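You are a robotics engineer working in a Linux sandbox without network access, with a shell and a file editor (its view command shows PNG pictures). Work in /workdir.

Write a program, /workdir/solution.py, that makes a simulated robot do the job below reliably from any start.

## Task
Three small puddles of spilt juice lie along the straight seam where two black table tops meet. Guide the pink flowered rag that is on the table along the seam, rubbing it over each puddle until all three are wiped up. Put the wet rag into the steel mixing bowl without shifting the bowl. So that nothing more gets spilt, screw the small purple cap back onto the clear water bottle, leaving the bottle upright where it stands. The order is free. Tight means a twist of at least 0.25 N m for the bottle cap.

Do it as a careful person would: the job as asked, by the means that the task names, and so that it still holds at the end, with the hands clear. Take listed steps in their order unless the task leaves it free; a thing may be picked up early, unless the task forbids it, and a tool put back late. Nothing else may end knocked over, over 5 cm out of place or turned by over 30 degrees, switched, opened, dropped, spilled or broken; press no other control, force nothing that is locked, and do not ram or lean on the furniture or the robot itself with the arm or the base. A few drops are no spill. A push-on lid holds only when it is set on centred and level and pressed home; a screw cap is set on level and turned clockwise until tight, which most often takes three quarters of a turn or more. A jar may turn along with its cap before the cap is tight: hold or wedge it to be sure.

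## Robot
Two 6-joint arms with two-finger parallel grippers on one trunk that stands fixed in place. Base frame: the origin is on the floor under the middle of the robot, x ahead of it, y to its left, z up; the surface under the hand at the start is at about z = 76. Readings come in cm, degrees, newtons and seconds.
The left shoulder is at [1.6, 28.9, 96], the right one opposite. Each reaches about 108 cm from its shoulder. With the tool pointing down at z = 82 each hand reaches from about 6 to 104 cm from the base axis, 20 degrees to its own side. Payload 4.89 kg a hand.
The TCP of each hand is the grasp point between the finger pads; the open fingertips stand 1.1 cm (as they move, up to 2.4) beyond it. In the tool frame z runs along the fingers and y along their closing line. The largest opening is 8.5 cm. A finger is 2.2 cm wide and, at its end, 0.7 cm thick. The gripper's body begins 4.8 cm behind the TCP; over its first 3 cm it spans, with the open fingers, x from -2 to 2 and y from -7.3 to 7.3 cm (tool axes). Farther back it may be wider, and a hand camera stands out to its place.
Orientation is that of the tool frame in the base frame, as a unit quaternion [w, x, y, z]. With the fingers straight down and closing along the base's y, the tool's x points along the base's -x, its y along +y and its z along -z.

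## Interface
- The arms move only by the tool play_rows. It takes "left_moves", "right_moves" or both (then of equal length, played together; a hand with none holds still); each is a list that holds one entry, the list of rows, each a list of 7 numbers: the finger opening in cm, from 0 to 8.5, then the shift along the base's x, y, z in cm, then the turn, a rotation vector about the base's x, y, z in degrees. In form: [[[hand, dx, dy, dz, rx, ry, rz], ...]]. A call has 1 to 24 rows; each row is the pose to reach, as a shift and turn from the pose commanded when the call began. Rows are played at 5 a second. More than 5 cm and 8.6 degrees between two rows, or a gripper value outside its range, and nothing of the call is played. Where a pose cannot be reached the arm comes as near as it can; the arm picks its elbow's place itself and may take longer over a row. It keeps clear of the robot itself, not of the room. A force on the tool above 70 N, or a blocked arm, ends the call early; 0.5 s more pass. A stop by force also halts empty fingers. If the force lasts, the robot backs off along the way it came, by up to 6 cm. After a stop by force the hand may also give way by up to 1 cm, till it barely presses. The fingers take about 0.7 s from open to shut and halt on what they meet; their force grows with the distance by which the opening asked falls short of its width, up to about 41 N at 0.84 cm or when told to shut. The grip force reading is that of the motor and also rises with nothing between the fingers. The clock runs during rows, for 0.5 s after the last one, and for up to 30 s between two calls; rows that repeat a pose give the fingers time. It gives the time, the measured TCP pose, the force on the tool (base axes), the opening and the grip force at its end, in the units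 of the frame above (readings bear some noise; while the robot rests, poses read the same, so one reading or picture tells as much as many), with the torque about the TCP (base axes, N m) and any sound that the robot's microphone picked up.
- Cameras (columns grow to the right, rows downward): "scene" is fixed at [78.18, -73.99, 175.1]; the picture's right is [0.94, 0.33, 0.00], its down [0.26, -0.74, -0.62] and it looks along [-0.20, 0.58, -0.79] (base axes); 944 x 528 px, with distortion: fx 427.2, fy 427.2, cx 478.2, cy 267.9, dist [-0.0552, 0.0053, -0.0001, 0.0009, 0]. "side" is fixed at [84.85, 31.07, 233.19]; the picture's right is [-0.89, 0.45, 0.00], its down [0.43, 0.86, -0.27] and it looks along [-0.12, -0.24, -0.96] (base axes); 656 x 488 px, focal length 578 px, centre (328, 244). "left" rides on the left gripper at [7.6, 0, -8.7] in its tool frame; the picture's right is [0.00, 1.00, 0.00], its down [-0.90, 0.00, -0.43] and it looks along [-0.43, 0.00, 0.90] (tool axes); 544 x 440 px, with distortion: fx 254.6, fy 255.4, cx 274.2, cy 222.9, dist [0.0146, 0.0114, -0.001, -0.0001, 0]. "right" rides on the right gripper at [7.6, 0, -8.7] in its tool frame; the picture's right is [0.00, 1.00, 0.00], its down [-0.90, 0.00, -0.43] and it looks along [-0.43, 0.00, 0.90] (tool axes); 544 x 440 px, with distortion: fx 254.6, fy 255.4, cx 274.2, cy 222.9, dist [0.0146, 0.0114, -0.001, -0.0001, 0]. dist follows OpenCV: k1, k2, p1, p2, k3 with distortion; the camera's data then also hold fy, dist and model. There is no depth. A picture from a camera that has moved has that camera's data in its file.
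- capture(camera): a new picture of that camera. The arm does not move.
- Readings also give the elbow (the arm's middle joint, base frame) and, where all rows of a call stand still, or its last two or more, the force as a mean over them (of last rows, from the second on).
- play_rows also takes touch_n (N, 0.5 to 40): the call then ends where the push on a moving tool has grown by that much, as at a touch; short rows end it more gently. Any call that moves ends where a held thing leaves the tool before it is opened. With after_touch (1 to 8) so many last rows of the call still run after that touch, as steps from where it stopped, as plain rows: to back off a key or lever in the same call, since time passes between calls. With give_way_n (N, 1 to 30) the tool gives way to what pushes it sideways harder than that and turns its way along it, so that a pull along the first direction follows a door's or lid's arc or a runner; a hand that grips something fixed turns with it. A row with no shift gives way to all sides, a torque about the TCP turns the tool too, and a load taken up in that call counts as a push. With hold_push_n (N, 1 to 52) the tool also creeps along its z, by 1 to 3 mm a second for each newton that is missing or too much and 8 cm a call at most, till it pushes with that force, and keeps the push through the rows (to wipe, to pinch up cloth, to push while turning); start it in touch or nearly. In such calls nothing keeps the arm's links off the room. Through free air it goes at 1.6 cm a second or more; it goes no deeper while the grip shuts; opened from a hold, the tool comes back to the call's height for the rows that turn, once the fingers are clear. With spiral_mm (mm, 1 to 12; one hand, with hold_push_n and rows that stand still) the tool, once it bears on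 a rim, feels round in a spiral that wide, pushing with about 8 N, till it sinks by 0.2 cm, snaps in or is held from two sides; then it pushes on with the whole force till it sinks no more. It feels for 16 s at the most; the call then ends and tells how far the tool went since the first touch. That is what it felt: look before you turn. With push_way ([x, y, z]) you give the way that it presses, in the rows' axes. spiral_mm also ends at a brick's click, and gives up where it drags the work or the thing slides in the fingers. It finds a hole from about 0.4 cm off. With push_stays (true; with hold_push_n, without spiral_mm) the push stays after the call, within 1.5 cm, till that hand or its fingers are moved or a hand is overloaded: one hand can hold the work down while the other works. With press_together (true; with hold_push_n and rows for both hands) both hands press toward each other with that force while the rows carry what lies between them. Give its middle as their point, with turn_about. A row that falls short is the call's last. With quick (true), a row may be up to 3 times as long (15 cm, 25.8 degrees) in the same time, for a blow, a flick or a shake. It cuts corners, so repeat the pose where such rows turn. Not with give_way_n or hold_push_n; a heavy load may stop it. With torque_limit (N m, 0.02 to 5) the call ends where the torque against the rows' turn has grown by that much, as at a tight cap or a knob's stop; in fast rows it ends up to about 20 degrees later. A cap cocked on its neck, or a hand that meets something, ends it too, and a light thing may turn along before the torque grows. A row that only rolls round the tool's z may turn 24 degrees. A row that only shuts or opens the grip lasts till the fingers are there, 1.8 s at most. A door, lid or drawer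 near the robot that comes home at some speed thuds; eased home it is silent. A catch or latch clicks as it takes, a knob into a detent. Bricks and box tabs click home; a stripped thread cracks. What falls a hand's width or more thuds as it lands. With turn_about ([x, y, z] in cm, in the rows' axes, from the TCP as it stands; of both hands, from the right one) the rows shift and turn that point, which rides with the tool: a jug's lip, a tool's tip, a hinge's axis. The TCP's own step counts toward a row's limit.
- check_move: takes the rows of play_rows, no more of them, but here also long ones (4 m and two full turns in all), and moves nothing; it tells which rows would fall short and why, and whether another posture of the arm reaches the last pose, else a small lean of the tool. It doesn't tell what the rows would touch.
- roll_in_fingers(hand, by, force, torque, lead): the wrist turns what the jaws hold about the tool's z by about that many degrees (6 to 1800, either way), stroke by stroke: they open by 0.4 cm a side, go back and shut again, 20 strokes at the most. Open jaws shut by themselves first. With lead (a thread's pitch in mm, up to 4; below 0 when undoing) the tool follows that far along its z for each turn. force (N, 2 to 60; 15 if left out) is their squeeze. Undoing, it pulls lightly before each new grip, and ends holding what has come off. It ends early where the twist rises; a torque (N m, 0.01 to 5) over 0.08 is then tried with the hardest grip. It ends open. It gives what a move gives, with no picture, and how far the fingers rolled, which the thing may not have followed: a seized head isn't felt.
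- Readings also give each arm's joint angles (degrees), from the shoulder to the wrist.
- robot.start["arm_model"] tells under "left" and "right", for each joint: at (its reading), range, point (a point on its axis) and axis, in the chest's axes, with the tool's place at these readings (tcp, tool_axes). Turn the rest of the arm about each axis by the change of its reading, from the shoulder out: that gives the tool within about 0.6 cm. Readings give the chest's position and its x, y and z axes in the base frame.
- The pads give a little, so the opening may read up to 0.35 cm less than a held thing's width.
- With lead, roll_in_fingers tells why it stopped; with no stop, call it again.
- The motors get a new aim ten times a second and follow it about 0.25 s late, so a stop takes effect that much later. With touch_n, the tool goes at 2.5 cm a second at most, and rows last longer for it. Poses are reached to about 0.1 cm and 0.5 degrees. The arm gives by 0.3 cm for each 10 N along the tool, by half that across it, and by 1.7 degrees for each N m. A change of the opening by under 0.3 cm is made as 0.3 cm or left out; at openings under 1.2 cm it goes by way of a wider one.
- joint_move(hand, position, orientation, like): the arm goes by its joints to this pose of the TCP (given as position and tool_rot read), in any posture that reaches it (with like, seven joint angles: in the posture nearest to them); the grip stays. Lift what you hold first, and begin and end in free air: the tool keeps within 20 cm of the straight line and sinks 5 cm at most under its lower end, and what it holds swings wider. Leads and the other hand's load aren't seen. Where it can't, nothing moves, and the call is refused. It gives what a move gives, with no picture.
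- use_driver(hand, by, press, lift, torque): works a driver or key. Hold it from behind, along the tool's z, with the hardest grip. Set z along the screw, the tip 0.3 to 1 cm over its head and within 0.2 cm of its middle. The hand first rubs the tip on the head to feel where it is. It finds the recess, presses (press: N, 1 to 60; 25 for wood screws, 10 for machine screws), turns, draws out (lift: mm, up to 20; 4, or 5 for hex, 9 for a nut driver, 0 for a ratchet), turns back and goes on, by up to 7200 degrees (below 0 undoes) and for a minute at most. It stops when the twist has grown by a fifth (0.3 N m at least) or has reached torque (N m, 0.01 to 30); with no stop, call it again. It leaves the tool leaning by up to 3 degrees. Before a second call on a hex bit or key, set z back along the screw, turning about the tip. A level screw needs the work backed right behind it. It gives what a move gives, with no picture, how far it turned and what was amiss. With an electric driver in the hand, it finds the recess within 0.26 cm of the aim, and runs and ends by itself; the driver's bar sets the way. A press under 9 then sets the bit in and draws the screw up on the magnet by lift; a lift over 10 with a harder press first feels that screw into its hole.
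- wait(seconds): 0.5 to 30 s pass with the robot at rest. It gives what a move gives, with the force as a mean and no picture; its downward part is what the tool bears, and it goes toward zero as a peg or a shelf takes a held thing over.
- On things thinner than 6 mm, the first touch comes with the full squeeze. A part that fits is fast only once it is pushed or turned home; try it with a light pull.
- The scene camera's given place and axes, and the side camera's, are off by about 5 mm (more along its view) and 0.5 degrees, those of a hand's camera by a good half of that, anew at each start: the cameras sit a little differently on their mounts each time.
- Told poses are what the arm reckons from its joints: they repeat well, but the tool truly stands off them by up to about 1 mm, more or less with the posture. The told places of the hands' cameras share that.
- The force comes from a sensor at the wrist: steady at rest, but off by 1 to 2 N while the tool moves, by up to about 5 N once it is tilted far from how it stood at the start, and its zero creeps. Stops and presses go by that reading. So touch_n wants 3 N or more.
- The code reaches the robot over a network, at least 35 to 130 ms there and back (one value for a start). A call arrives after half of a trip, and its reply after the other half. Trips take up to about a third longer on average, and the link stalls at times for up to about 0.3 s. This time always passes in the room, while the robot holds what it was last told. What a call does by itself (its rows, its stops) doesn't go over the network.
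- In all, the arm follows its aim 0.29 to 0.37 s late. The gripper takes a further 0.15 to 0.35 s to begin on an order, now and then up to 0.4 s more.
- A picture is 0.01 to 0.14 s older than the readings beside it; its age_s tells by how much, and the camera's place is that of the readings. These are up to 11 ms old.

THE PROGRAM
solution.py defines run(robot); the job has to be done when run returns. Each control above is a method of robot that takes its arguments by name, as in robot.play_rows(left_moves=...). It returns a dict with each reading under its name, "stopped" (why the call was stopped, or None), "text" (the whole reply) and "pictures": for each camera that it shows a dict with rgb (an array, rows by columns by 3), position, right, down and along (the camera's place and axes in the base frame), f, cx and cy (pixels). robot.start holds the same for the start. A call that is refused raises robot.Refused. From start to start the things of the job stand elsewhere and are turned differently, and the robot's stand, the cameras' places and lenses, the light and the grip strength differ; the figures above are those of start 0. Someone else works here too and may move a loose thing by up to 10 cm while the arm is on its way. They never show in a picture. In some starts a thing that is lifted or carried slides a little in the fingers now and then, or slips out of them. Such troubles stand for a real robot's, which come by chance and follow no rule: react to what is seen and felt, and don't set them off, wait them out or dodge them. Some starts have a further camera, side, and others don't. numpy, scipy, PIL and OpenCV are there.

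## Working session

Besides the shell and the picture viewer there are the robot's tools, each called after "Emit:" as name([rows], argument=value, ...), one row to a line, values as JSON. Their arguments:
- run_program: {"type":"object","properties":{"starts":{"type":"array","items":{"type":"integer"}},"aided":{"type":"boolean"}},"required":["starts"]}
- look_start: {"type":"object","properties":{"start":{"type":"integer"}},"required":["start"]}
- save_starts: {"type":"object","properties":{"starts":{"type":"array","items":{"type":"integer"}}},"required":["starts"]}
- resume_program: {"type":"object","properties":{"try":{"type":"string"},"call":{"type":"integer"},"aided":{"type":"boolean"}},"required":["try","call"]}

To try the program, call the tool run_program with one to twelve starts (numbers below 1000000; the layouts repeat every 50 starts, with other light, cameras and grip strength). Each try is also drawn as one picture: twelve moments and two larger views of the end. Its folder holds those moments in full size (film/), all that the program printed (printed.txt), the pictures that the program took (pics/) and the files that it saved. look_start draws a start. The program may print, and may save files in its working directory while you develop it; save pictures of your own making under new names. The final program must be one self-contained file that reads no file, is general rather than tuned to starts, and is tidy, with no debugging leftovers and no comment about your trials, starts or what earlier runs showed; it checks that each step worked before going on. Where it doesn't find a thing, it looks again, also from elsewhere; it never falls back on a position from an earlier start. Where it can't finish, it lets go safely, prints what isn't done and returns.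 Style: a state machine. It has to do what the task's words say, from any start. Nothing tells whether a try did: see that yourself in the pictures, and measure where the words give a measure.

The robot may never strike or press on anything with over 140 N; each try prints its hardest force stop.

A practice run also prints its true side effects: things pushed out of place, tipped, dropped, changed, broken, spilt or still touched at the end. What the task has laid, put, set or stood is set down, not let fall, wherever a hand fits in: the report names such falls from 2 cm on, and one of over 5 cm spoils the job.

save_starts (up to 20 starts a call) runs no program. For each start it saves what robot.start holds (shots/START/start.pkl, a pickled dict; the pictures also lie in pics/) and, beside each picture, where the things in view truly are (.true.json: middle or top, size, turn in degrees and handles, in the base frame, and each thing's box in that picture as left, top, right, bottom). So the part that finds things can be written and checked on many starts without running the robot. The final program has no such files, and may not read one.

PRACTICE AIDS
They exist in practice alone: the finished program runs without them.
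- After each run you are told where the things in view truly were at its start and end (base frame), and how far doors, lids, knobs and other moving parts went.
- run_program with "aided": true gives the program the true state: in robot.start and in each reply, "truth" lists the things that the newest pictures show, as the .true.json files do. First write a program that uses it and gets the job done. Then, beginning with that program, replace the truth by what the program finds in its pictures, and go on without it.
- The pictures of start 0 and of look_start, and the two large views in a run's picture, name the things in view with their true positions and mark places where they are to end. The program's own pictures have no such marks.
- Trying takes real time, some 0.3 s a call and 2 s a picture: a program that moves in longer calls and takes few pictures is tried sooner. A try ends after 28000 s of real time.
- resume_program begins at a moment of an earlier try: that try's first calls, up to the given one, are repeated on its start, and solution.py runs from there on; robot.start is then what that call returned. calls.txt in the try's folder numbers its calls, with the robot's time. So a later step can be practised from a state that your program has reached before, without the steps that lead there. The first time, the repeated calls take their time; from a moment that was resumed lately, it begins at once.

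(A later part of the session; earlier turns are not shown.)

```bash
cd /workdir/dev; wc -l src/*.py; cat src/a_head.py src/b_vision.py
```

```text
   64 src/a_head.py
  250 src/b_vision.py
  142 src/c_fit.py
  233 src/d_arm.py
  702 src/e_job.py
   34 src/z_debug.py
 1425 total
"""Wipe up three puddles with the rag, put the rag into the bowl and screw the cap onto the bottle.

Lengths are in cm, angles in degrees, forces in N and twists in N m, all in the robot's base frame.
"""
import collections
import enum
import itertools

import cv2
import numpy as np
from scipy.optimize import least_squares
from scipy.spatial.distance import cdist
from scipy.spatial.transform import Rotation

TABLE = 76.0
WORK_AREA = (25.0, 115.0, -85.0, 75.0)  # least and most x, least and most y
MID_TABLE = (40.0, 100.0, -70.0, 50.0)

# Sizes of the things; heights are measured from the table.
CAP_RADIUS, CAP_HEIGHT = 1.52, 1.4
BOWL_RADIUS, BOWL_HEIGHT = 12.75, 12.4
BUCKET_RADIUS, BUCKET_HEIGHT = 14.3, 27.0
BOTTLE_RADIUS, BOTTLE_HEIGHT = 3.25, 23.5
BAND_FOOT, LABEL_FOOT, LABEL_TOP = 7.8, 9.5, 14.7
SEAT_DEPTH = 0.8     # how far the cap sinks over the neck before it rests on the thread
FINGERTIPS = 2.3     # how far the nearly shut fingers reach beyond the TCP


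def unit(vector):
    return np.asarray(vector, float) / np.linalg.norm(vector)


def at(xy, z):
    return np.array([xy[0], xy[1], z], float)


def heading(degrees):
    """Level unit vectors with the given bearings."""
    angle = np.radians(degrees)
    return np.stack([np.cos(angle), np.sin(angle), np.zeros_like(angle)], -1)


def around(xy, half):
    return xy[0] - half, xy[0] + half, xy[1] - half, xy[1] + half


def grid(area, cell, z):
    xs, ys = np.meshgrid(np.arange(area[0], area[1], cell), np.arange(area[2], area[3], cell))
    return np.dstack([xs, ys, np.full_like(xs, z)])


def disc(radius):
    size = 2 * int(round(radius)) + 1
    return cv2.getStructuringElement(cv2.MORPH_ELLIPSE, (size, size))


class Stuck(Exception):
    """A part of the job can't be finished."""


class Slipped(Exception):
    """The fingers have lost what they held."""


# ---------------------------------------------------------------- seeing

class View:
    """A picture with its camera. Its tones (purple, warm, light) are relative to the table top's."""

    def __init__(self, picture):
        self.origin = np.array(picture["position"], float)
        self.axes = np.array([picture[key] for key in ("right", "down", "along")], float)
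        self.focal = np.array([picture["f"], picture.get("fy", picture["f"])], float)
        self.centre = np.array([picture["cx"], picture["cy"]], float)
        self.lens = np.zeros(5) if picture.get("dist") is None else np.array(picture["dist"], float)
        self.rgb = cv2.GaussianBlur(picture["rgb"].astype(np.float32), (0, 0), 0.6)
        red, green, blue = cv2.split(np.log(self.rgb + 8))
        self.tones = np.dstack([(red + blue) / 2 - green, red - blue, (red + green + blue) / 3])
        top = self.sample(grid(MID_TABLE, 1.0, TABLE)).reshape(-1, 3)
        top = top[(abs(top[:, 0]) < 0.1) & (abs(top[:, 1]) < 0.3) & (abs(top[:, 2] - 4.4) < 0.55)]
        self.tones -= np.median(top, 0) if len(top) > 100 else np.float32([0, 0, 4.4])

    def project(self, points):
        local = (np.asarray(points, float) - self.origin) @ self.axes.T
        depth = np.maximum(local[..., 2], 1e-6)
        x, y = local[..., 0] / depth, local[..., 1] / depth
        r2 = np.minimum(x * x + y * y, 3.0)
        k1, k2, p1, p2, k3 = self.lens
        gain = 1 + r2 * (k1 + r2 * (k2 + r2 * k3))
        bent = np.stack([x * gain + 2 * p1 * x * y + p2 * (r2 + 2 * x * x),
                         y * gain + 2 * p2 * x * y + p1 * (r2 + 2 * y * y)], -1)
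        return np.where((r2 < 3.0)[..., None], bent * self.focal + self.centre, -1000.0)

    def pixels(self, places, image=None):
        """The tones (or another image's values) at a 2-D array of pixel places; NaN off the picture."""
        image = self.tones if image is None else image
        return cv2.remap(image, places.astype(np.float32), None, cv2.INTER_LINEAR,
                         borderMode=cv2.BORDER_CONSTANT, borderValue=(np.nan,) * 4)

    def sample(self, points):
        return self.pixels(self.project(points))

    def sharpness(self, xy):
        """Pixels per cm at a place on the table."""
        return self.focal[0] / np.linalg.norm(at(xy, TABLE) - self.origin)


def is_juice(tones):
    purple, warm, light = np.moveaxis(tones, -1, 0)
    return (warm > 0.4) & (purple > -0.2) & (purple < 0.04) & (light > 0.05)


def is_purple(tones):
    purple, warm, light = np.moveaxis(tones, -1, 0)
    glare = np.clip(light / 0.6, 0, 1)
    return (purple > 0.17 - 0.07 * glare) & (warm > -0.5) & (warm < 0.25)


def is_pink(tones):
    purple, warm, light = np.moveaxis(tones, -1, 0)
    return (purple > 0.07) & (purple < 0.55) & (warm > -0.05) & (warm < 0.85) & (light > 0.15)


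def is_vivid(tones):
    """The rag's tones in the bowl: they are darker there, but stronger than any that the steel mirrors."""
    return (tones[..., 0] > 0.07) & (tones[..., 0] + 0.35 * tones[..., 1] > 0.25)


def is_red(tones):
    return (tones[..., 0] > 0.55) & (tones[..., 1] > 1.0)


def patches(mask, points):
    """Yield each connected patch of a mask over a grid as (its cells, middle, area, length / width)."""
    cell = points[0, 1, 0] - points[0, 0, 0]
    count, labels, stats, _ = cv2.connectedComponentsWithStats(mask.astype(np.uint8))
    for label in range(1, count):
        area = stats[label, cv2.CC_STAT_AREA] * cell ** 2
        if area > 2.0:
            cells = labels == label
            xy = points[cells][:, :2]
            narrow, long = np.linalg.eigvalsh(np.cov(xy.T)) + cell ** 2 / 12
            yield cells, xy.mean(0), area, np.sqrt(long / narrow)


def agree(sightings, within):
    """Merge (place, weight) sightings that lie close together; the best supported come first."""
    groups = []
    for place, weight in sorted(sightings, key=lambda sighting: -sighting[1]):
        near = [group for group in groups if np.linalg.norm(group[0][0] - place) < within]
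        if near:
            near[0].append((place, weight))
        else:
            groups.append([(place, weight)])
    merged = [(np.average([p for p, _ in group], 0, [w ** 2 for _, w in group]), sum(w for _, w in group))
              for group in groups]
    return sorted(merged, key=lambda sighting: -sighting[1])


def find_puddles(views):
    """The middles of three juice-coloured patches in a row, the nearest first, or None."""
    points = grid(WORK_AREA, 0.33, TABLE)
    sightings = []
    for view in views:
        tones = view.sample(points)
        juice = is_juice(tones)
        glint = (tones[..., 2] > 0.6) & (abs(tones[..., 0]) < 0.08)
        wet = cv2.morphologyEx((juice | glint).astype(np.uint8), cv2.MORPH_OPEN, disc(2))
        for cells, middle, area, stretch in patches(wet, points):
            if 5 < area < 45 and stretch < 2 and juice[cells].mean() > 0.15:
                sightings.append((middle, juice[cells].mean() * min(view.sharpness(middle), 6)))
    best, most = None, 0
    for trio in itertools.combinations(agree(sightings, 3.0)[:8], 3):
        row = np.array([place for place, _ in trio])
        _, spread, ways = np.linalg.svd(row - row.mean(0))
        row = row[np.argsort(row @ ways[0] * np.sign(ways[0, 0]))]
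        gaps = np.linalg.norm(np.diff(row, axis=0), axis=1)
        support = sum(weight for _, weight in trio)
        if spread[1] < 1.5 and 4 < gaps.min() and gaps.max() < 22 and support > most:
            best, most = row, support
    return best


def rag_patches(view):
    """Yield the pink patches that may be the rag as (middle, area, points, their distance from the hem)."""
    points = grid(WORK_AREA, 0.5, TABLE + 1.5)
    tones = view.sample(points)
    cloth = cv2.morphologyEx(is_pink(tones).astype(np.uint8), cv2.MORPH_CLOSE, disc(3))
    cloth = cv2.morphologyEx(cloth, cv2.MORPH_OPEN, disc(3))
    for cells, middle, area, stretch in patches(cloth, points):
        purple, warm, _ = tones[cells].T
        violet, salmon = np.mean((purple > 0.22) & (warm < 0.35)), np.mean((purple < 0.22) & (warm > 0.25))
        if 35 < area < 700 and stretch < 3.5 and violet > 0.1 and salmon > 0.05:
            outline = cv2.findContours(cells.astype(np.uint8), cv2.RETR_EXTERNAL, cv2.CHAIN_APPROX_SIMPLE)[0]
            solid = cv2.fillPoly(np.zeros(cells.shape, np.uint8), outline, 1)
            inset = cv2.distanceTransform(solid, cv2.DIST_L2, 5) * 0.5
            yield middle, area, points[solid > 0], inset[solid > 0]


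def find_rag(views):
    """The middle of the rag, or None."""
    found = agree([(middle, np.sqrt(area)) for view in views for middle, area, _, _ in rag_patches(view)], 9.0)
    return found[0][0] if found else None


def rag_grips(view):
    """Places well within the rag's hem, those near its middle first."""
    seen = list(rag_patches(view))
    if not seen:
        return []
    middle, _, points, inset = max(seen, key=lambda patch: patch[1])
    inner = points[inset >= min(3.0, inset.max()), :2]
    return list(inner[np.argsort(np.linalg.norm(inner - middle, axis=1))][::25])


def best_cell(scores, points):
    row, column = np.unravel_index(np.argmax(scores), scores.shape)
    return points[row, column, :2], scores[row, column]


def ring_kernel(inner, outer, cell):
    reach = np.arange(-int(outer / cell) - 1, int(outer / cell) + 2) * cell
    radius = np.hypot(*np.meshgrid(reach, reach))
    kernel = ((radius >= inner) & (radius <= outer)).astype(np.float32)
    return kernel / kernel.sum()


def find_bowl(views):
    """The middle of the bowl, from its rim, a thin bright circle, or None."""
    cell = 0.4
    points = grid(WORK_AREA, cell, TABLE + BOWL_HEIGHT)
    shares = []
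    for view in views:
        tones = view.sample(points)
        steel = (abs(tones[..., 0]) < 0.15) & (abs(tones[..., 1]) < 0.45)
        ridge = cv2.morphologyEx(np.nan_to_num(tones[..., 2], nan=5.0), cv2.MORPH_TOPHAT, disc(3))
        line = cv2.dilate((np.clip(ridge / 0.25, 0, 1) * steel).astype(np.float32), disc(1))
        on, inside, outside = (cv2.filter2D(line, -1, ring_kernel(radius - 0.3, radius + 0.3, cell),
                                            borderType=cv2.BORDER_CONSTANT)
                               for radius in BOWL_RADIUS + np.array([0, -2.0, 2.0]))
        shares.append(on - (inside + outside) / 2)
    place, _ = best_cell(sum(cv2.GaussianBlur(share, (0, 0), 2) for share in shares), points)
    near = np.linalg.norm(points[..., :2] - place, axis=-1) < 2.5
    sightings = [best_cell(share * near, points) for share in shares]
    sightings = [(xy, share * view.sharpness(xy)) for (xy, share), view in zip(sightings, views) if share > 0.3]
    return agree(sightings, 5.0)[0][0] if sightings else None


def find_bucket(views):
    """The middle of the big red bucket, from the edge of its lid, or None."""
    points = grid(WORK_AREA, 0.5, TABLE + BUCKET_HEIGHT - 0.7)
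    score = 0
    for view in views:
        tones = view.sample(points)
        red = is_red(tones).astype(np.float32)
        other = np.isfinite(tones[..., 0]).astype(np.float32) - red
        lid, edge, beyond = (cv2.filter2D(image, -1, ring_kernel(inner, outer, 0.5), borderType=cv2.BORDER_CONSTANT)
                             for image, inner, outer in ((red - 3 * other, 0, BUCKET_RADIUS),
                                                         (red, BUCKET_RADIUS - 2, BUCKET_RADIUS),
                                                         (red, BUCKET_RADIUS, BUCKET_RADIUS + 2)))
        score = score + np.maximum(edge - beyond + 0.3 * lid, 0)
    place, best = best_cell(score, points)
    return place if best > 0.5 else None


def cap_sightings(view):
    """Yield each small, round, lone purple patch on the table as (place, weight)."""
    points = grid(WORK_AREA, 0.25, TABLE + 0.6 * CAP_HEIGHT)
    tones = view.sample(points)
    coloured = (tones[..., 0] > 0.12) & ((tones[..., 1] < 0.1) | is_pink(tones))
    for cells, middle, area, stretch in patches(is_purple(tones), points):
        _, warm, light = np.median(tones[cells], 0)
        if 3.5 < area < 20 and stretch < 2.6 and warm < 0.08 and light > -0.8:
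            beside = abs(np.linalg.norm(points[..., :2] - middle, axis=-1) - 3.7) < 0.7
            if coloured[beside].mean() < 0.2:
                yield middle, min(view.sharpness(middle), 8) / stretch


def find_caps(views):
    """The places on the table where the cap may lie, the likeliest first."""
    return [place for place, _ in agree([sighting for view in views for sighting in cap_sightings(view)], 3.0)]


def label_scores(view, points):
    """How much a bottle standing at each point would match: a purple band below a cream label."""
    towards = np.degrees(np.arctan2(view.origin[1] - points[..., 1], view.origin[0] - points[..., 0]))

    def share(test, heights, sides=(-40, 0, 40), radius=BOTTLE_RADIUS):
        return np.mean([test(view.sample(points + radius * heading(towards + side) + [0, 0, height]))
                        for height, side in itertools.product(heights, sides)], 0)

    def cream(tones):
        purple, warm, light = np.moveaxis(tones, -1, 0)
        return (abs(purple) < 0.12) & (warm > 0.1) & (warm < 0.65) & (light > 0.1)

    band = share(lambda t: np.clip(np.nan_to_num(t[..., 0]) / 0.2, 0, 1) * (t[..., 1] < 0.45), [BAND_FOOT + 0.7])
    label = share(cream, np.linspace(LABEL_FOOT + 1, LABEL_TOP - 0.8, 4))
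    clear = share(lambda t: (abs(t[..., 0]) < 0.12) & (t[..., 1] < 0.25), [BAND_FOOT - 2.5, BAND_FOOT - 5])
    flowered = share(is_pink, [BAND_FOOT, LABEL_FOOT + 2, LABEL_TOP], (-90, 90), BOTTLE_RADIUS + 2)
    return band * label * clear * (flowered < 0.3)


def find_bottle(views, ruled_out=()):
    """The place where the bottle stands, or None."""
    points = grid(WORK_AREA, 0.5, TABLE)
    allowed = np.all([np.linalg.norm(points[..., :2] - place, axis=-1) > 4 for place in ruled_out], 0)
    scores = [(label_scores(view, points) * allowed).astype(np.float32) for view in views]
    place, _ = best_cell(sum(cv2.GaussianBlur(cv2.dilate(score, disc(2)), (0, 0), 1.5) for score in scores), points)
    near = np.linalg.norm(points[..., :2] - place, axis=-1) < 3.0
    sightings = [best_cell(cv2.GaussianBlur(score, (0, 0), 0.7) * near, points) for score in scores]
    sightings = [(xy, score * view.sharpness(xy)) for (xy, score), view in zip(sightings, views) if score > 0.2]
    return agree(sightings, 6.0)[0][0] if sightings else None
```

```bash
cd /workdir/dev; cat src/c_fit.py src/d_arm.py
```

```text
def label_outline(view, circle):
    """Pixel places and outward normals along the two flanks and the near top edge of a label (x, y, radius)."""
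    xy, radius = circle[:2], circle[2]
    to_camera = view.origin[:2] - xy
    towards = np.degrees(np.arctan2(to_camera[1], to_camera[0]))
    graze = np.degrees(np.arccos(min(radius / np.linalg.norm(to_camera), 0.9)))
    up = np.array([0, 0, 1.0])
    flank = np.linspace(LABEL_FOOT + 0.7, LABEL_TOP - 2.0, 10)
    heights = np.r_[flank, flank, np.full(40, LABEL_TOP)]
    radial = heading(towards + graze * np.r_[-np.ones(10), np.ones(10), np.linspace(-0.7, 0.7, 40)])
    on_top = (heights == LABEL_TOP)[:, None]
    along, outward = np.where(on_top, np.cross(up, radial), up), np.where(on_top, up, radial)
    points = at(xy, TABLE) + radius * radial + np.outer(heights, up)
    places = view.project(points)
    normals = (view.project(points + 0.01 * along) - places)[:, ::-1] * [1, -1]
    normals *= np.sign(np.sum(normals * (view.project(points + 0.01 * outward) - places), 1))[:, None]
    return places, normals / (np.linalg.norm(normals, axis=1, keepdims=True) + 1e-12)


def steepest_falls(view, image, places, normals, reach):
    """Where an image falls most steeply along each normal, within so many pixels of its place."""
    steps = np.arange(-reach - 0.5, reach + 0.51, 0.125)
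    profiles = np.nan_to_num(view.pixels(places[:, None] + steps[:, None] * normals[:, None], image))
    falls = np.maximum(profiles[:, :-8] - profiles[:, 8:], 0)
    steps = steps[4:-4]
    weights = falls ** 2 * (abs(steps - steps[falls.argmax(1)][:, None]) <= 1.25) + 1e-9
    return places + normals * (weights @ steps / weights.sum(1))[:, None]


def fit_bottle(view, near):
    """The bottle's axis from the edges of its label in a close view, or None where they don't fit."""
    creamy = view.rgb @ np.float32([0.3, 1.0, -0.9])

    def contrast(circle):
        outline, outward = label_outline(view, circle)
        inside, outside = view.pixels(np.array([outline - 2 * outward, outline + 2 * outward]), creamy)
        return min(edge.mean() for edge in np.split(np.nan_to_num(np.clip(inside - outside, -15, 15)), [10, 20]))

    def misfit(circle):
        return np.sum((label_outline(view, circle)[0] - edges) * normals, 1)

    circle = max(grid(around(near, 3), 0.2, BOTTLE_RADIUS).reshape(-1, 3), key=contrast)
    bounds = circle - [1.5, 1.5, 0.2], circle + [1.5, 1.5, 0.2]
    for reach in (5.0, 2.5, 2.0):
        places, normals = label_outline(view, circle)
        edges = steepest_falls(view, creamy, places, normals, reach)
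        circle = least_squares(misfit, circle, loss="soft_l1", f_scale=0.2, bounds=bounds).x
    DEBUG("   label", circle, np.mean(abs(misfit(circle)) < 0.5), contrast(circle))
    return circle[:2] if np.mean(abs(misfit(circle)) < 0.5) > 0.5 and contrast(circle) > 8 else None


def fit_held_cap(view, position, rotation):
    """The middle of the cap's mouth in the tool frame, from the cap's outline between the fingers, or None."""
    bluish = view.rgb[..., 2] - view.rgb[..., 1]
    bearings = np.r_[np.linspace(-50, 50, 30), np.linspace(130, 230, 30)]
    depths = np.outer(np.repeat([0, -CAP_HEIGHT], 30), [0, 0, 1])

    def outline(mouth, wider=0.0):
        return view.project(position + (mouth + (CAP_RADIUS + wider) * heading(bearings) + depths) @ rotation.T)

    def misfit(mouth):
        return np.sum((outline(mouth) - edges) * normals, 1)

    def contrast(mouth):
        inside, outside = (view.pixels(outline(mouth, wider)[None], bluish) for wider in (-0.15, 0.15))
        return np.nan_to_num(np.clip(inside - outside, -20, 20).mean())

    mouth = max((np.array([x, y, z]) for x in np.arange(-1.2, 1.3, 0.2) for y in np.arange(-0.75, 0.8, 0.25)
                 for z in np.arange(0.8, 3.7, 0.2)), key=contrast)
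    if contrast(mouth) < 8:
        return None
    for reach in (3.0, 2.0):
        places = outline(mouth)
        normals = np.gradient(places.reshape(2, 30, 2), axis=1).reshape(-1, 2)[:, ::-1] * [1, -1]
        normals *= (np.sign(np.sum(normals * (outline(mouth, 0.1) - places), 1)) / np.hypot(*normals.T))[:, None]
        edges = steepest_falls(view, bluish, places, normals, reach)
        mouth = least_squares(misfit, mouth, loss="soft_l1", f_scale=0.3).x
    return mouth if np.median(abs(misfit(mouth))) < 0.6 else None


def quarter_turns(view, cap):
    """How far the cap is from lying on its mouth: on edge it looks narrow, on its top it shows a bright ring."""
    points = grid(around(cap, 2.6), 0.05, TABLE + CAP_HEIGHT)
    _, sides, _ = cv2.minAreaRect(points[is_purple(view.sample(points))][:, :2].astype(np.float32))
    middles = grid(around(cap, 0.6), 0.04, TABLE + CAP_HEIGHT).reshape(-1, 1, 3)
    ring, inside = (view.sample(middles + radius * heading(np.arange(0, 360, 10)))[..., 2]
                    for radius in (CAP_RADIUS - 0.08, CAP_RADIUS - 0.35))
    brighter = np.percentile(np.nan_to_num(ring - inside), 35, axis=1).max()
    DEBUG("upturned", np.round(sides, 2), round(float(brighter), 2))
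    return 1 if min(sides) < 1.7 * CAP_RADIUS else 2 if brighter > 0.17 else 0


def wears_cap(view, bottle):
    """Whether a view from above shows the cap on the bottle's neck."""
    purple = is_purple(view.sample(grid(around(bottle, 3), 0.1, TABLE + BOTTLE_HEIGHT + 0.5)))
    DEBUG("wears cap", purple.sum() * 0.1 ** 2)
    return purple.sum() * 0.1 ** 2 > 3.5


def bare_table(view, points):
    """Which points of a grid show nothing but table top."""
    tones = view.sample(points)
    light = np.nan_to_num(tones[..., 2]).astype(np.float32)
    even = abs(light - cv2.GaussianBlur(light, (0, 0), 4)) < 0.2
    return even & (abs(tones[..., 0]) < 0.08) & (abs(tones[..., 1]) < 0.25) & (abs(tones[..., 2]) < 0.6)


def juice_left(view, puddles):
    """The area of juice in a strip where the puddles lay, or None where the rag or anything else hides it."""
    middle, way = (puddles[0] + puddles[-1]) / 2, unit(puddles[-1] - puddles[0])
    half = np.linalg.norm(puddles[-1] - middle) + 4
    along, across = np.meshgrid(np.arange(-half - 8, half + 8, 0.2), np.arange(-12, 12, 0.2))
    xy = middle + along[..., None] * way + across[..., None] * [-way[1], way[0]]
    tones = view.sample(np.dstack([xy, np.full_like(along, TABLE)]))
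    rag = cv2.dilate(cv2.morphologyEx(is_pink(tones).astype(np.uint8), cv2.MORPH_OPEN, disc(3)), disc(11))
    strip = (abs(along) < half) & (abs(across) < 4)
    plain = strip & (abs(tones[..., 0] + 0.05) < 0.2) & (rag == 0)
    if plain[strip & (abs(across) < 2.5)].mean() < 0.97:
        return None
    warm = tones[..., 1] - np.median(tones[..., 1][plain])
    glint = cv2.morphologyEx(np.nan_to_num(tones[..., 2]).astype(np.float32), cv2.MORPH_TOPHAT, disc(15))
    strong, faint = (cv2.morphologyEx((plain & wet).astype(np.uint8), cv2.MORPH_OPEN, disc(radius))
                     for wet, radius in (((warm > 0.5) | (glint > 0.6), 2), (warm > 0.25, 4)))
    return (strong | faint).sum() * 0.2 ** 2


def rag_in_bowl(view, bowl):
    """The place nearest to the middle of the bowl's bottom that the rag covers, or None."""
    points = grid(around(bowl, 8), 0.3, TABLE + 2)
    cloth = cv2.morphologyEx(is_vivid(view.sample(points)).astype(np.uint8), cv2.MORPH_CLOSE, disc(3))
    nearness = 5.5 - np.linalg.norm(points[..., :2] - bowl, axis=-1)
    place, score = best_cell(cv2.erode(cloth, disc(5)) * nearness, points)
    DEBUG("rag in bowl", place - bowl, score)
    return place if score > 0 else None


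def rag_over_rim(view, bowl):
    """Whether cloth hangs out over the bowl's rim."""
    spokes = np.multiply.outer(BOWL_RADIUS + np.linspace(-2, 1.5, 12), heading(np.arange(0, 360, 2)))
    return is_vivid(view.sample(at(bowl, TABLE + BOWL_HEIGHT) + spokes)).all(0).sum() > 2


# ---------------------------------------------------------------- moving

def turn(vector):
    return Rotation.from_rotvec(vector, degrees=True).as_matrix()


def turn_between(start, end):
    return Rotation.from_matrix(end @ start.T).as_rotvec(degrees=True)


def pointing(yaw, lean=0.0):
    """The tool pointing down, turned by yaw, its fingers leaning away from the camera's side."""
    return turn([0, 0, yaw]) @ turn([0, -lean, 0]) @ np.diag([-1.0, 1.0, -1.0])


def yaw_of(rotation):
    return np.degrees(np.arctan2(-rotation[1, 0], -rotation[0, 0]))


def part_way(start, end, part, bow):
    """A pose on a way between two others that bows aside, turning the way round that keeps the wrist off its stops."""
    swing = np.array([0, 0, yaw_of(end[1]) - yaw_of(start[1])])
    lean = turn_between(np.eye(3), (turn(swing) @ start[1]).T @ end[1])
    place = start[0] + part * (end[0] - start[0]) + 2 * min(part, 1 - part) * bow
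    return place, turn(part * swing) @ start[1] @ turn(part * lean)


def on_table(place, tool):
    """Where the TCP is when the half open fingers touch the table on either side of a place."""
    return at(place - 1.1 * tool[:2, 2], TABLE + np.abs(tool[2]) @ [1.1, 0, 2.05])


# An upright round thing, whose foot is narrower than its top by the taper.
Obstacle = collections.namedtuple("Obstacle", "place radius height taper", defaults=[0.0])


class Linkage:
    """An arm's geometry: which poses it reaches, and how near its links then come to things."""

    # Balls (x, y, z, radius in the tool frame) that cover the fingers, the knuckles and the camera.
    HAND = np.array([[0, 2.5, 0.8, 1.6], [0, -2.5, 0.8, 1.6], [0, 5, -5.5, 2.1], [0, -5, -5.5, 2.1],
                     [7.6, 0, -10, 3.2]])

    def __init__(self, start, side):
        model = start["arm_model"][side]
        chest, origin = np.array(start["chest axes"], float).T, np.array(start["chest position"], float)
        real = np.linalg.norm(model["axis"], axis=1) > 0.5
        self.home, self.limits = np.array(model["at"])[real], np.array(model["range"])[real]
        self.points = np.array(model["point"])[real] @ chest.T + origin
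        self.axes = np.array([unit(chest @ axis) for axis in np.array(model["axis"])[real]])
        self.tcp, self.tool = chest @ model["tcp"] + origin, chest @ np.array(model["tool_axes"]).T
        self.base = self.points[0, :2]
        self.rest = at(self.base + [32, 0], TABLE + 48), pointing(0)
        self.neighbour = None   # the balls that cover the other arm at its rest

    def chain(self, angles):
        rotation, shift, points, axes = np.eye(3), np.zeros(3), [], []
        for point, axis, step in zip(self.points, self.axes, turn(self.axes * (angles - self.home)[:, None])):
            points.append(rotation @ point + shift)
            axes.append(rotation @ axis)
            shift, rotation = shift + rotation @ (point - step @ point), rotation @ step
        return rotation @ self.tcp + shift, rotation @ self.tool, np.array(points), np.array(axes)

    def joints(self, position, rotation):
        """The joints' places with the tool at a pose, or None where the arm would have to stretch out fully."""
        angles = self.home.astype(float)
        for _ in range(80):
            tcp, tool, points, axes = self.chain(angles)
            error = np.r_[position - tcp, 30 * np.radians(turn_between(tool, rotation))]
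            if np.linalg.norm(error) < 0.01:
                return points if angles[2] > 9 else None
            slopes = np.r_[np.cross(axes, tcp - points).T, 30 * axes.T]
            step = np.degrees(np.linalg.solve(slopes.T @ slopes + 0.5 * np.eye(6), slopes.T @ error))
            angles = np.clip(angles + step * min(1, 20 / abs(step).max()), *self.limits.T)
        return None

    def balls(self, position, rotation):
        """Balls (x, y, z, radius) that cover the links and then the hand, or None for a pose out of reach."""
        joints = self.joints(position, rotation)
        if joints is None:
            return None
        _, shoulder, elbow, wrist, bend, _ = joints
        side, back = unit(bend - wrist), -rotation[:, 2]
        links = [(shoulder, elbow + 13 * side, 5.0), (elbow + 2 * side, elbow + 14 * side, 5.5), (elbow, wrist, 3.8),
                 (wrist - 2 * side, bend, 4.0), (bend, position + 24 * back, 4.0),
                 (position + 26 * back, position + 10 * back, 4.0)]
        return np.vstack([np.c_[np.linspace(start, end, 20), np.full(20, radius)] for start, end, radius in links]
                         + [np.c_[position + self.HAND[:, :3] @ rotation.T, self.HAND[:, 3]]])

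    def clearance(self, position, rotation, obstacles):
        """The least gap to the obstacles, the other arm and (of the links) the table; -inf out of reach."""
        balls = self.balls(position, rotation)
        if balls is None:
            return -np.inf
        apart = cdist(balls[:, :3], self.neighbour[:, :3]) - balls[:, 3:] - self.neighbour[:, 3]
        least = min(apart.min() - 3.0, balls[:100, 2].min() - 5.5 - TABLE)
        for place, radius, height, taper in obstacles:
            above = balls[:, 2] - TABLE - height
            girth = radius - taper * (np.minimum(above, 0) / height) ** 2
            beside = np.linalg.norm(balls[:, :2] - place, axis=1) - girth
            gaps = np.hypot(np.maximum(beside, 0), np.maximum(above, 0)) + np.minimum(np.maximum(beside, above), 0)
            least = min(least, np.min(gaps - balls[:, 3]))
        return least

    def within_reach(self, position, rotation):
        """The pose itself or, failing that, one that leans outward and at last lies nearer to the arm."""
        outward = at(unit(position[:2] - self.base), 0)
        for lean in (0, 1, 2, 4, 7, 10, 15, 20):
            leaning = turn(lean * np.cross(outward, [0, 0, 1])) @ rotation
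            if self.joints(position, leaning) is not None:
                return position, leaning
        for nearer in range(3, 60, 3):
            if self.joints(position - nearer * outward, leaning) is not None:
                return position - nearer * outward, leaning
        raise Stuck("a place is out of the arm's reach")


Load = collections.namedtuple("Load", "least_width position rotation")


class Arm:
    """One arm's readings and moves. Both arms share the newest reading."""

    def __init__(self, robot, side, reading):
        self.robot, self.side, self.reading = robot, side, reading
        self.linkage = Linkage(robot.start, side)
        self.opening = min(self.width, 8.5)
        self.load = None

    def read(self, name):
        return np.array(self.reading[f"{self.side}_{name}"], float)

    @property
    def position(self):
        return self.read("position")

    @property
    def rotation(self):
        return Rotation.from_quat(np.roll(self.read("tool_rot"), -1)).as_matrix()

    @property
    def yaw(self):
        return yaw_of(self.rotation)

    @property
    def width(self):
        return float(self.read("width"))

    @property
    def fingertips(self):
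        return self.position + FINGERTIPS * self.rotation[:, 2]

    def play(self, shift=(0, 0, 0), rotate=(0, 0, 0), rows=1, **options):
        """Shift and turn the tool evenly over so many rows; True unless the move was stopped."""
        step = np.r_[shift, rotate] / rows
        for done in range(0, rows, 24):
            moves = [[float(self.opening), *(step * row).tolist()] for row in range(1, min(24, rows - done) + 1)]
            self.reading.update(self.robot.play_rows(**{f"{self.side}_moves": [moves]}, **options))
            if self.load and self.width < self.load.least_width:
                self.load = None
                raise Slipped
            if self.reading["stopped"]:
                return False
        return True

    def move(self, position, rotation=None, step=4.5, **options):
        shift = position - self.position
        rotate = np.zeros(3) if rotation is None else turn_between(self.rotation, rotation)
        rows = int(max(np.linalg.norm(shift) / step, np.linalg.norm(rotate) / 8)) + 1
        return self.play(shift, rotate, rows, **options)

    def fly(self, position, rotation, step=4.5):
        """Move through free air to a pose, or to the nearest one within reach, and make sure of arriving."""
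        start, (position, rotation) = (self.position, self.rotation), self.linkage.within_reach(position, rotation)
        for _ in range(3):
            if self.move(position, rotation, step) or "held thing" not in self.reading["stopped"]:
                break
            self.play(rows=3)
        if np.linalg.norm(position - self.position) > 3 or np.linalg.norm(turn_between(self.rotation, rotation)) > 15:
            self.move(*start, step)
            raise Stuck(f"the {self.side} arm is held up")

    def rise(self, height, step=4.5):
        self.fly(self.position + [0, 0, height], self.rotation, step)

    def grip(self, opening):
        self.opening, self.load = opening, None
        self.play(rows=4)

    def hold(self, least_width, most_width):
        """True if the shut fingers hold something of such a width; from then on a slip is noticed."""
        if least_width < self.width < most_width:
            self.load = Load(least_width, self.position, self.rotation)
        return self.load is not None

    def push(self, force, rows=5):
        self.play(rows=rows, hold_push_n=force)

    def feel(self, position, step):
        """Move gently toward a place; True if the tool met something on the way."""
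        return not self.move(position, step=step, touch_n=3)

    def settle(self, position, rotation, within=0.04):
        """Correct the pose, which small moves reach only in jerks, until it is within a tolerance."""
        for _ in range(7):
            tilted = np.linalg.norm(turn_between(self.rotation, rotation)) > 0.8
            miss = position - self.position
            if not tilted and np.linalg.norm(miss[:2]) < within and abs(miss[2]) < 0.12:
                break
            self.move(position, rotation if tilted else None)

    def travel(self, position, rotation, obstacles, step, lowest):
        """Go up, across and down to a pose, as low as the obstacles allow and, if need be, nearer to the shoulder."""
        start, goal = (self.position, self.rotation), self.linkage.within_reach(position, rotation)
        inward = at(unit(self.linkage.base - (start[0] + goal[0])[:2] / 2), 0)
        heights = [TABLE + height for height in (6, 11, 18, 27, 32, 38, 45) if height >= lowest]
        routes = []
        for bow, height in itertools.product((0, 20), heights):
            first, last = (self.linkage.within_reach(at(place, height), tool) if place[2] < height - 1
                           else (place, tool) for place, tool in (start, goal))
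            gaps = np.array([self.linkage.clearance(*part_way(first, last, part, bow * inward), obstacles)
                             for part in np.linspace(0.06, 0.94, 12)])
            gap = gaps[np.isfinite(gaps)].min(initial=3.0) - np.isinf(gaps).sum()
            straight = not bow and abs(yaw_of(last[1]) - yaw_of(first[1])) < 120
            routes.append((gap, [first, first if straight else part_way(first, last, 0.5, bow * inward), last, goal]))
            if gap > 2.5:
                break
        DEBUG("routes", [round(float(route[0]), 1) for route in routes])
        for place, tool in max(routes, key=lambda route: route[0])[1]:
            if np.linalg.norm(place - self.position) > 0.3 or np.linalg.norm(turn_between(self.rotation, tool)) > 2:
                self.fly(place, tool, step)
```

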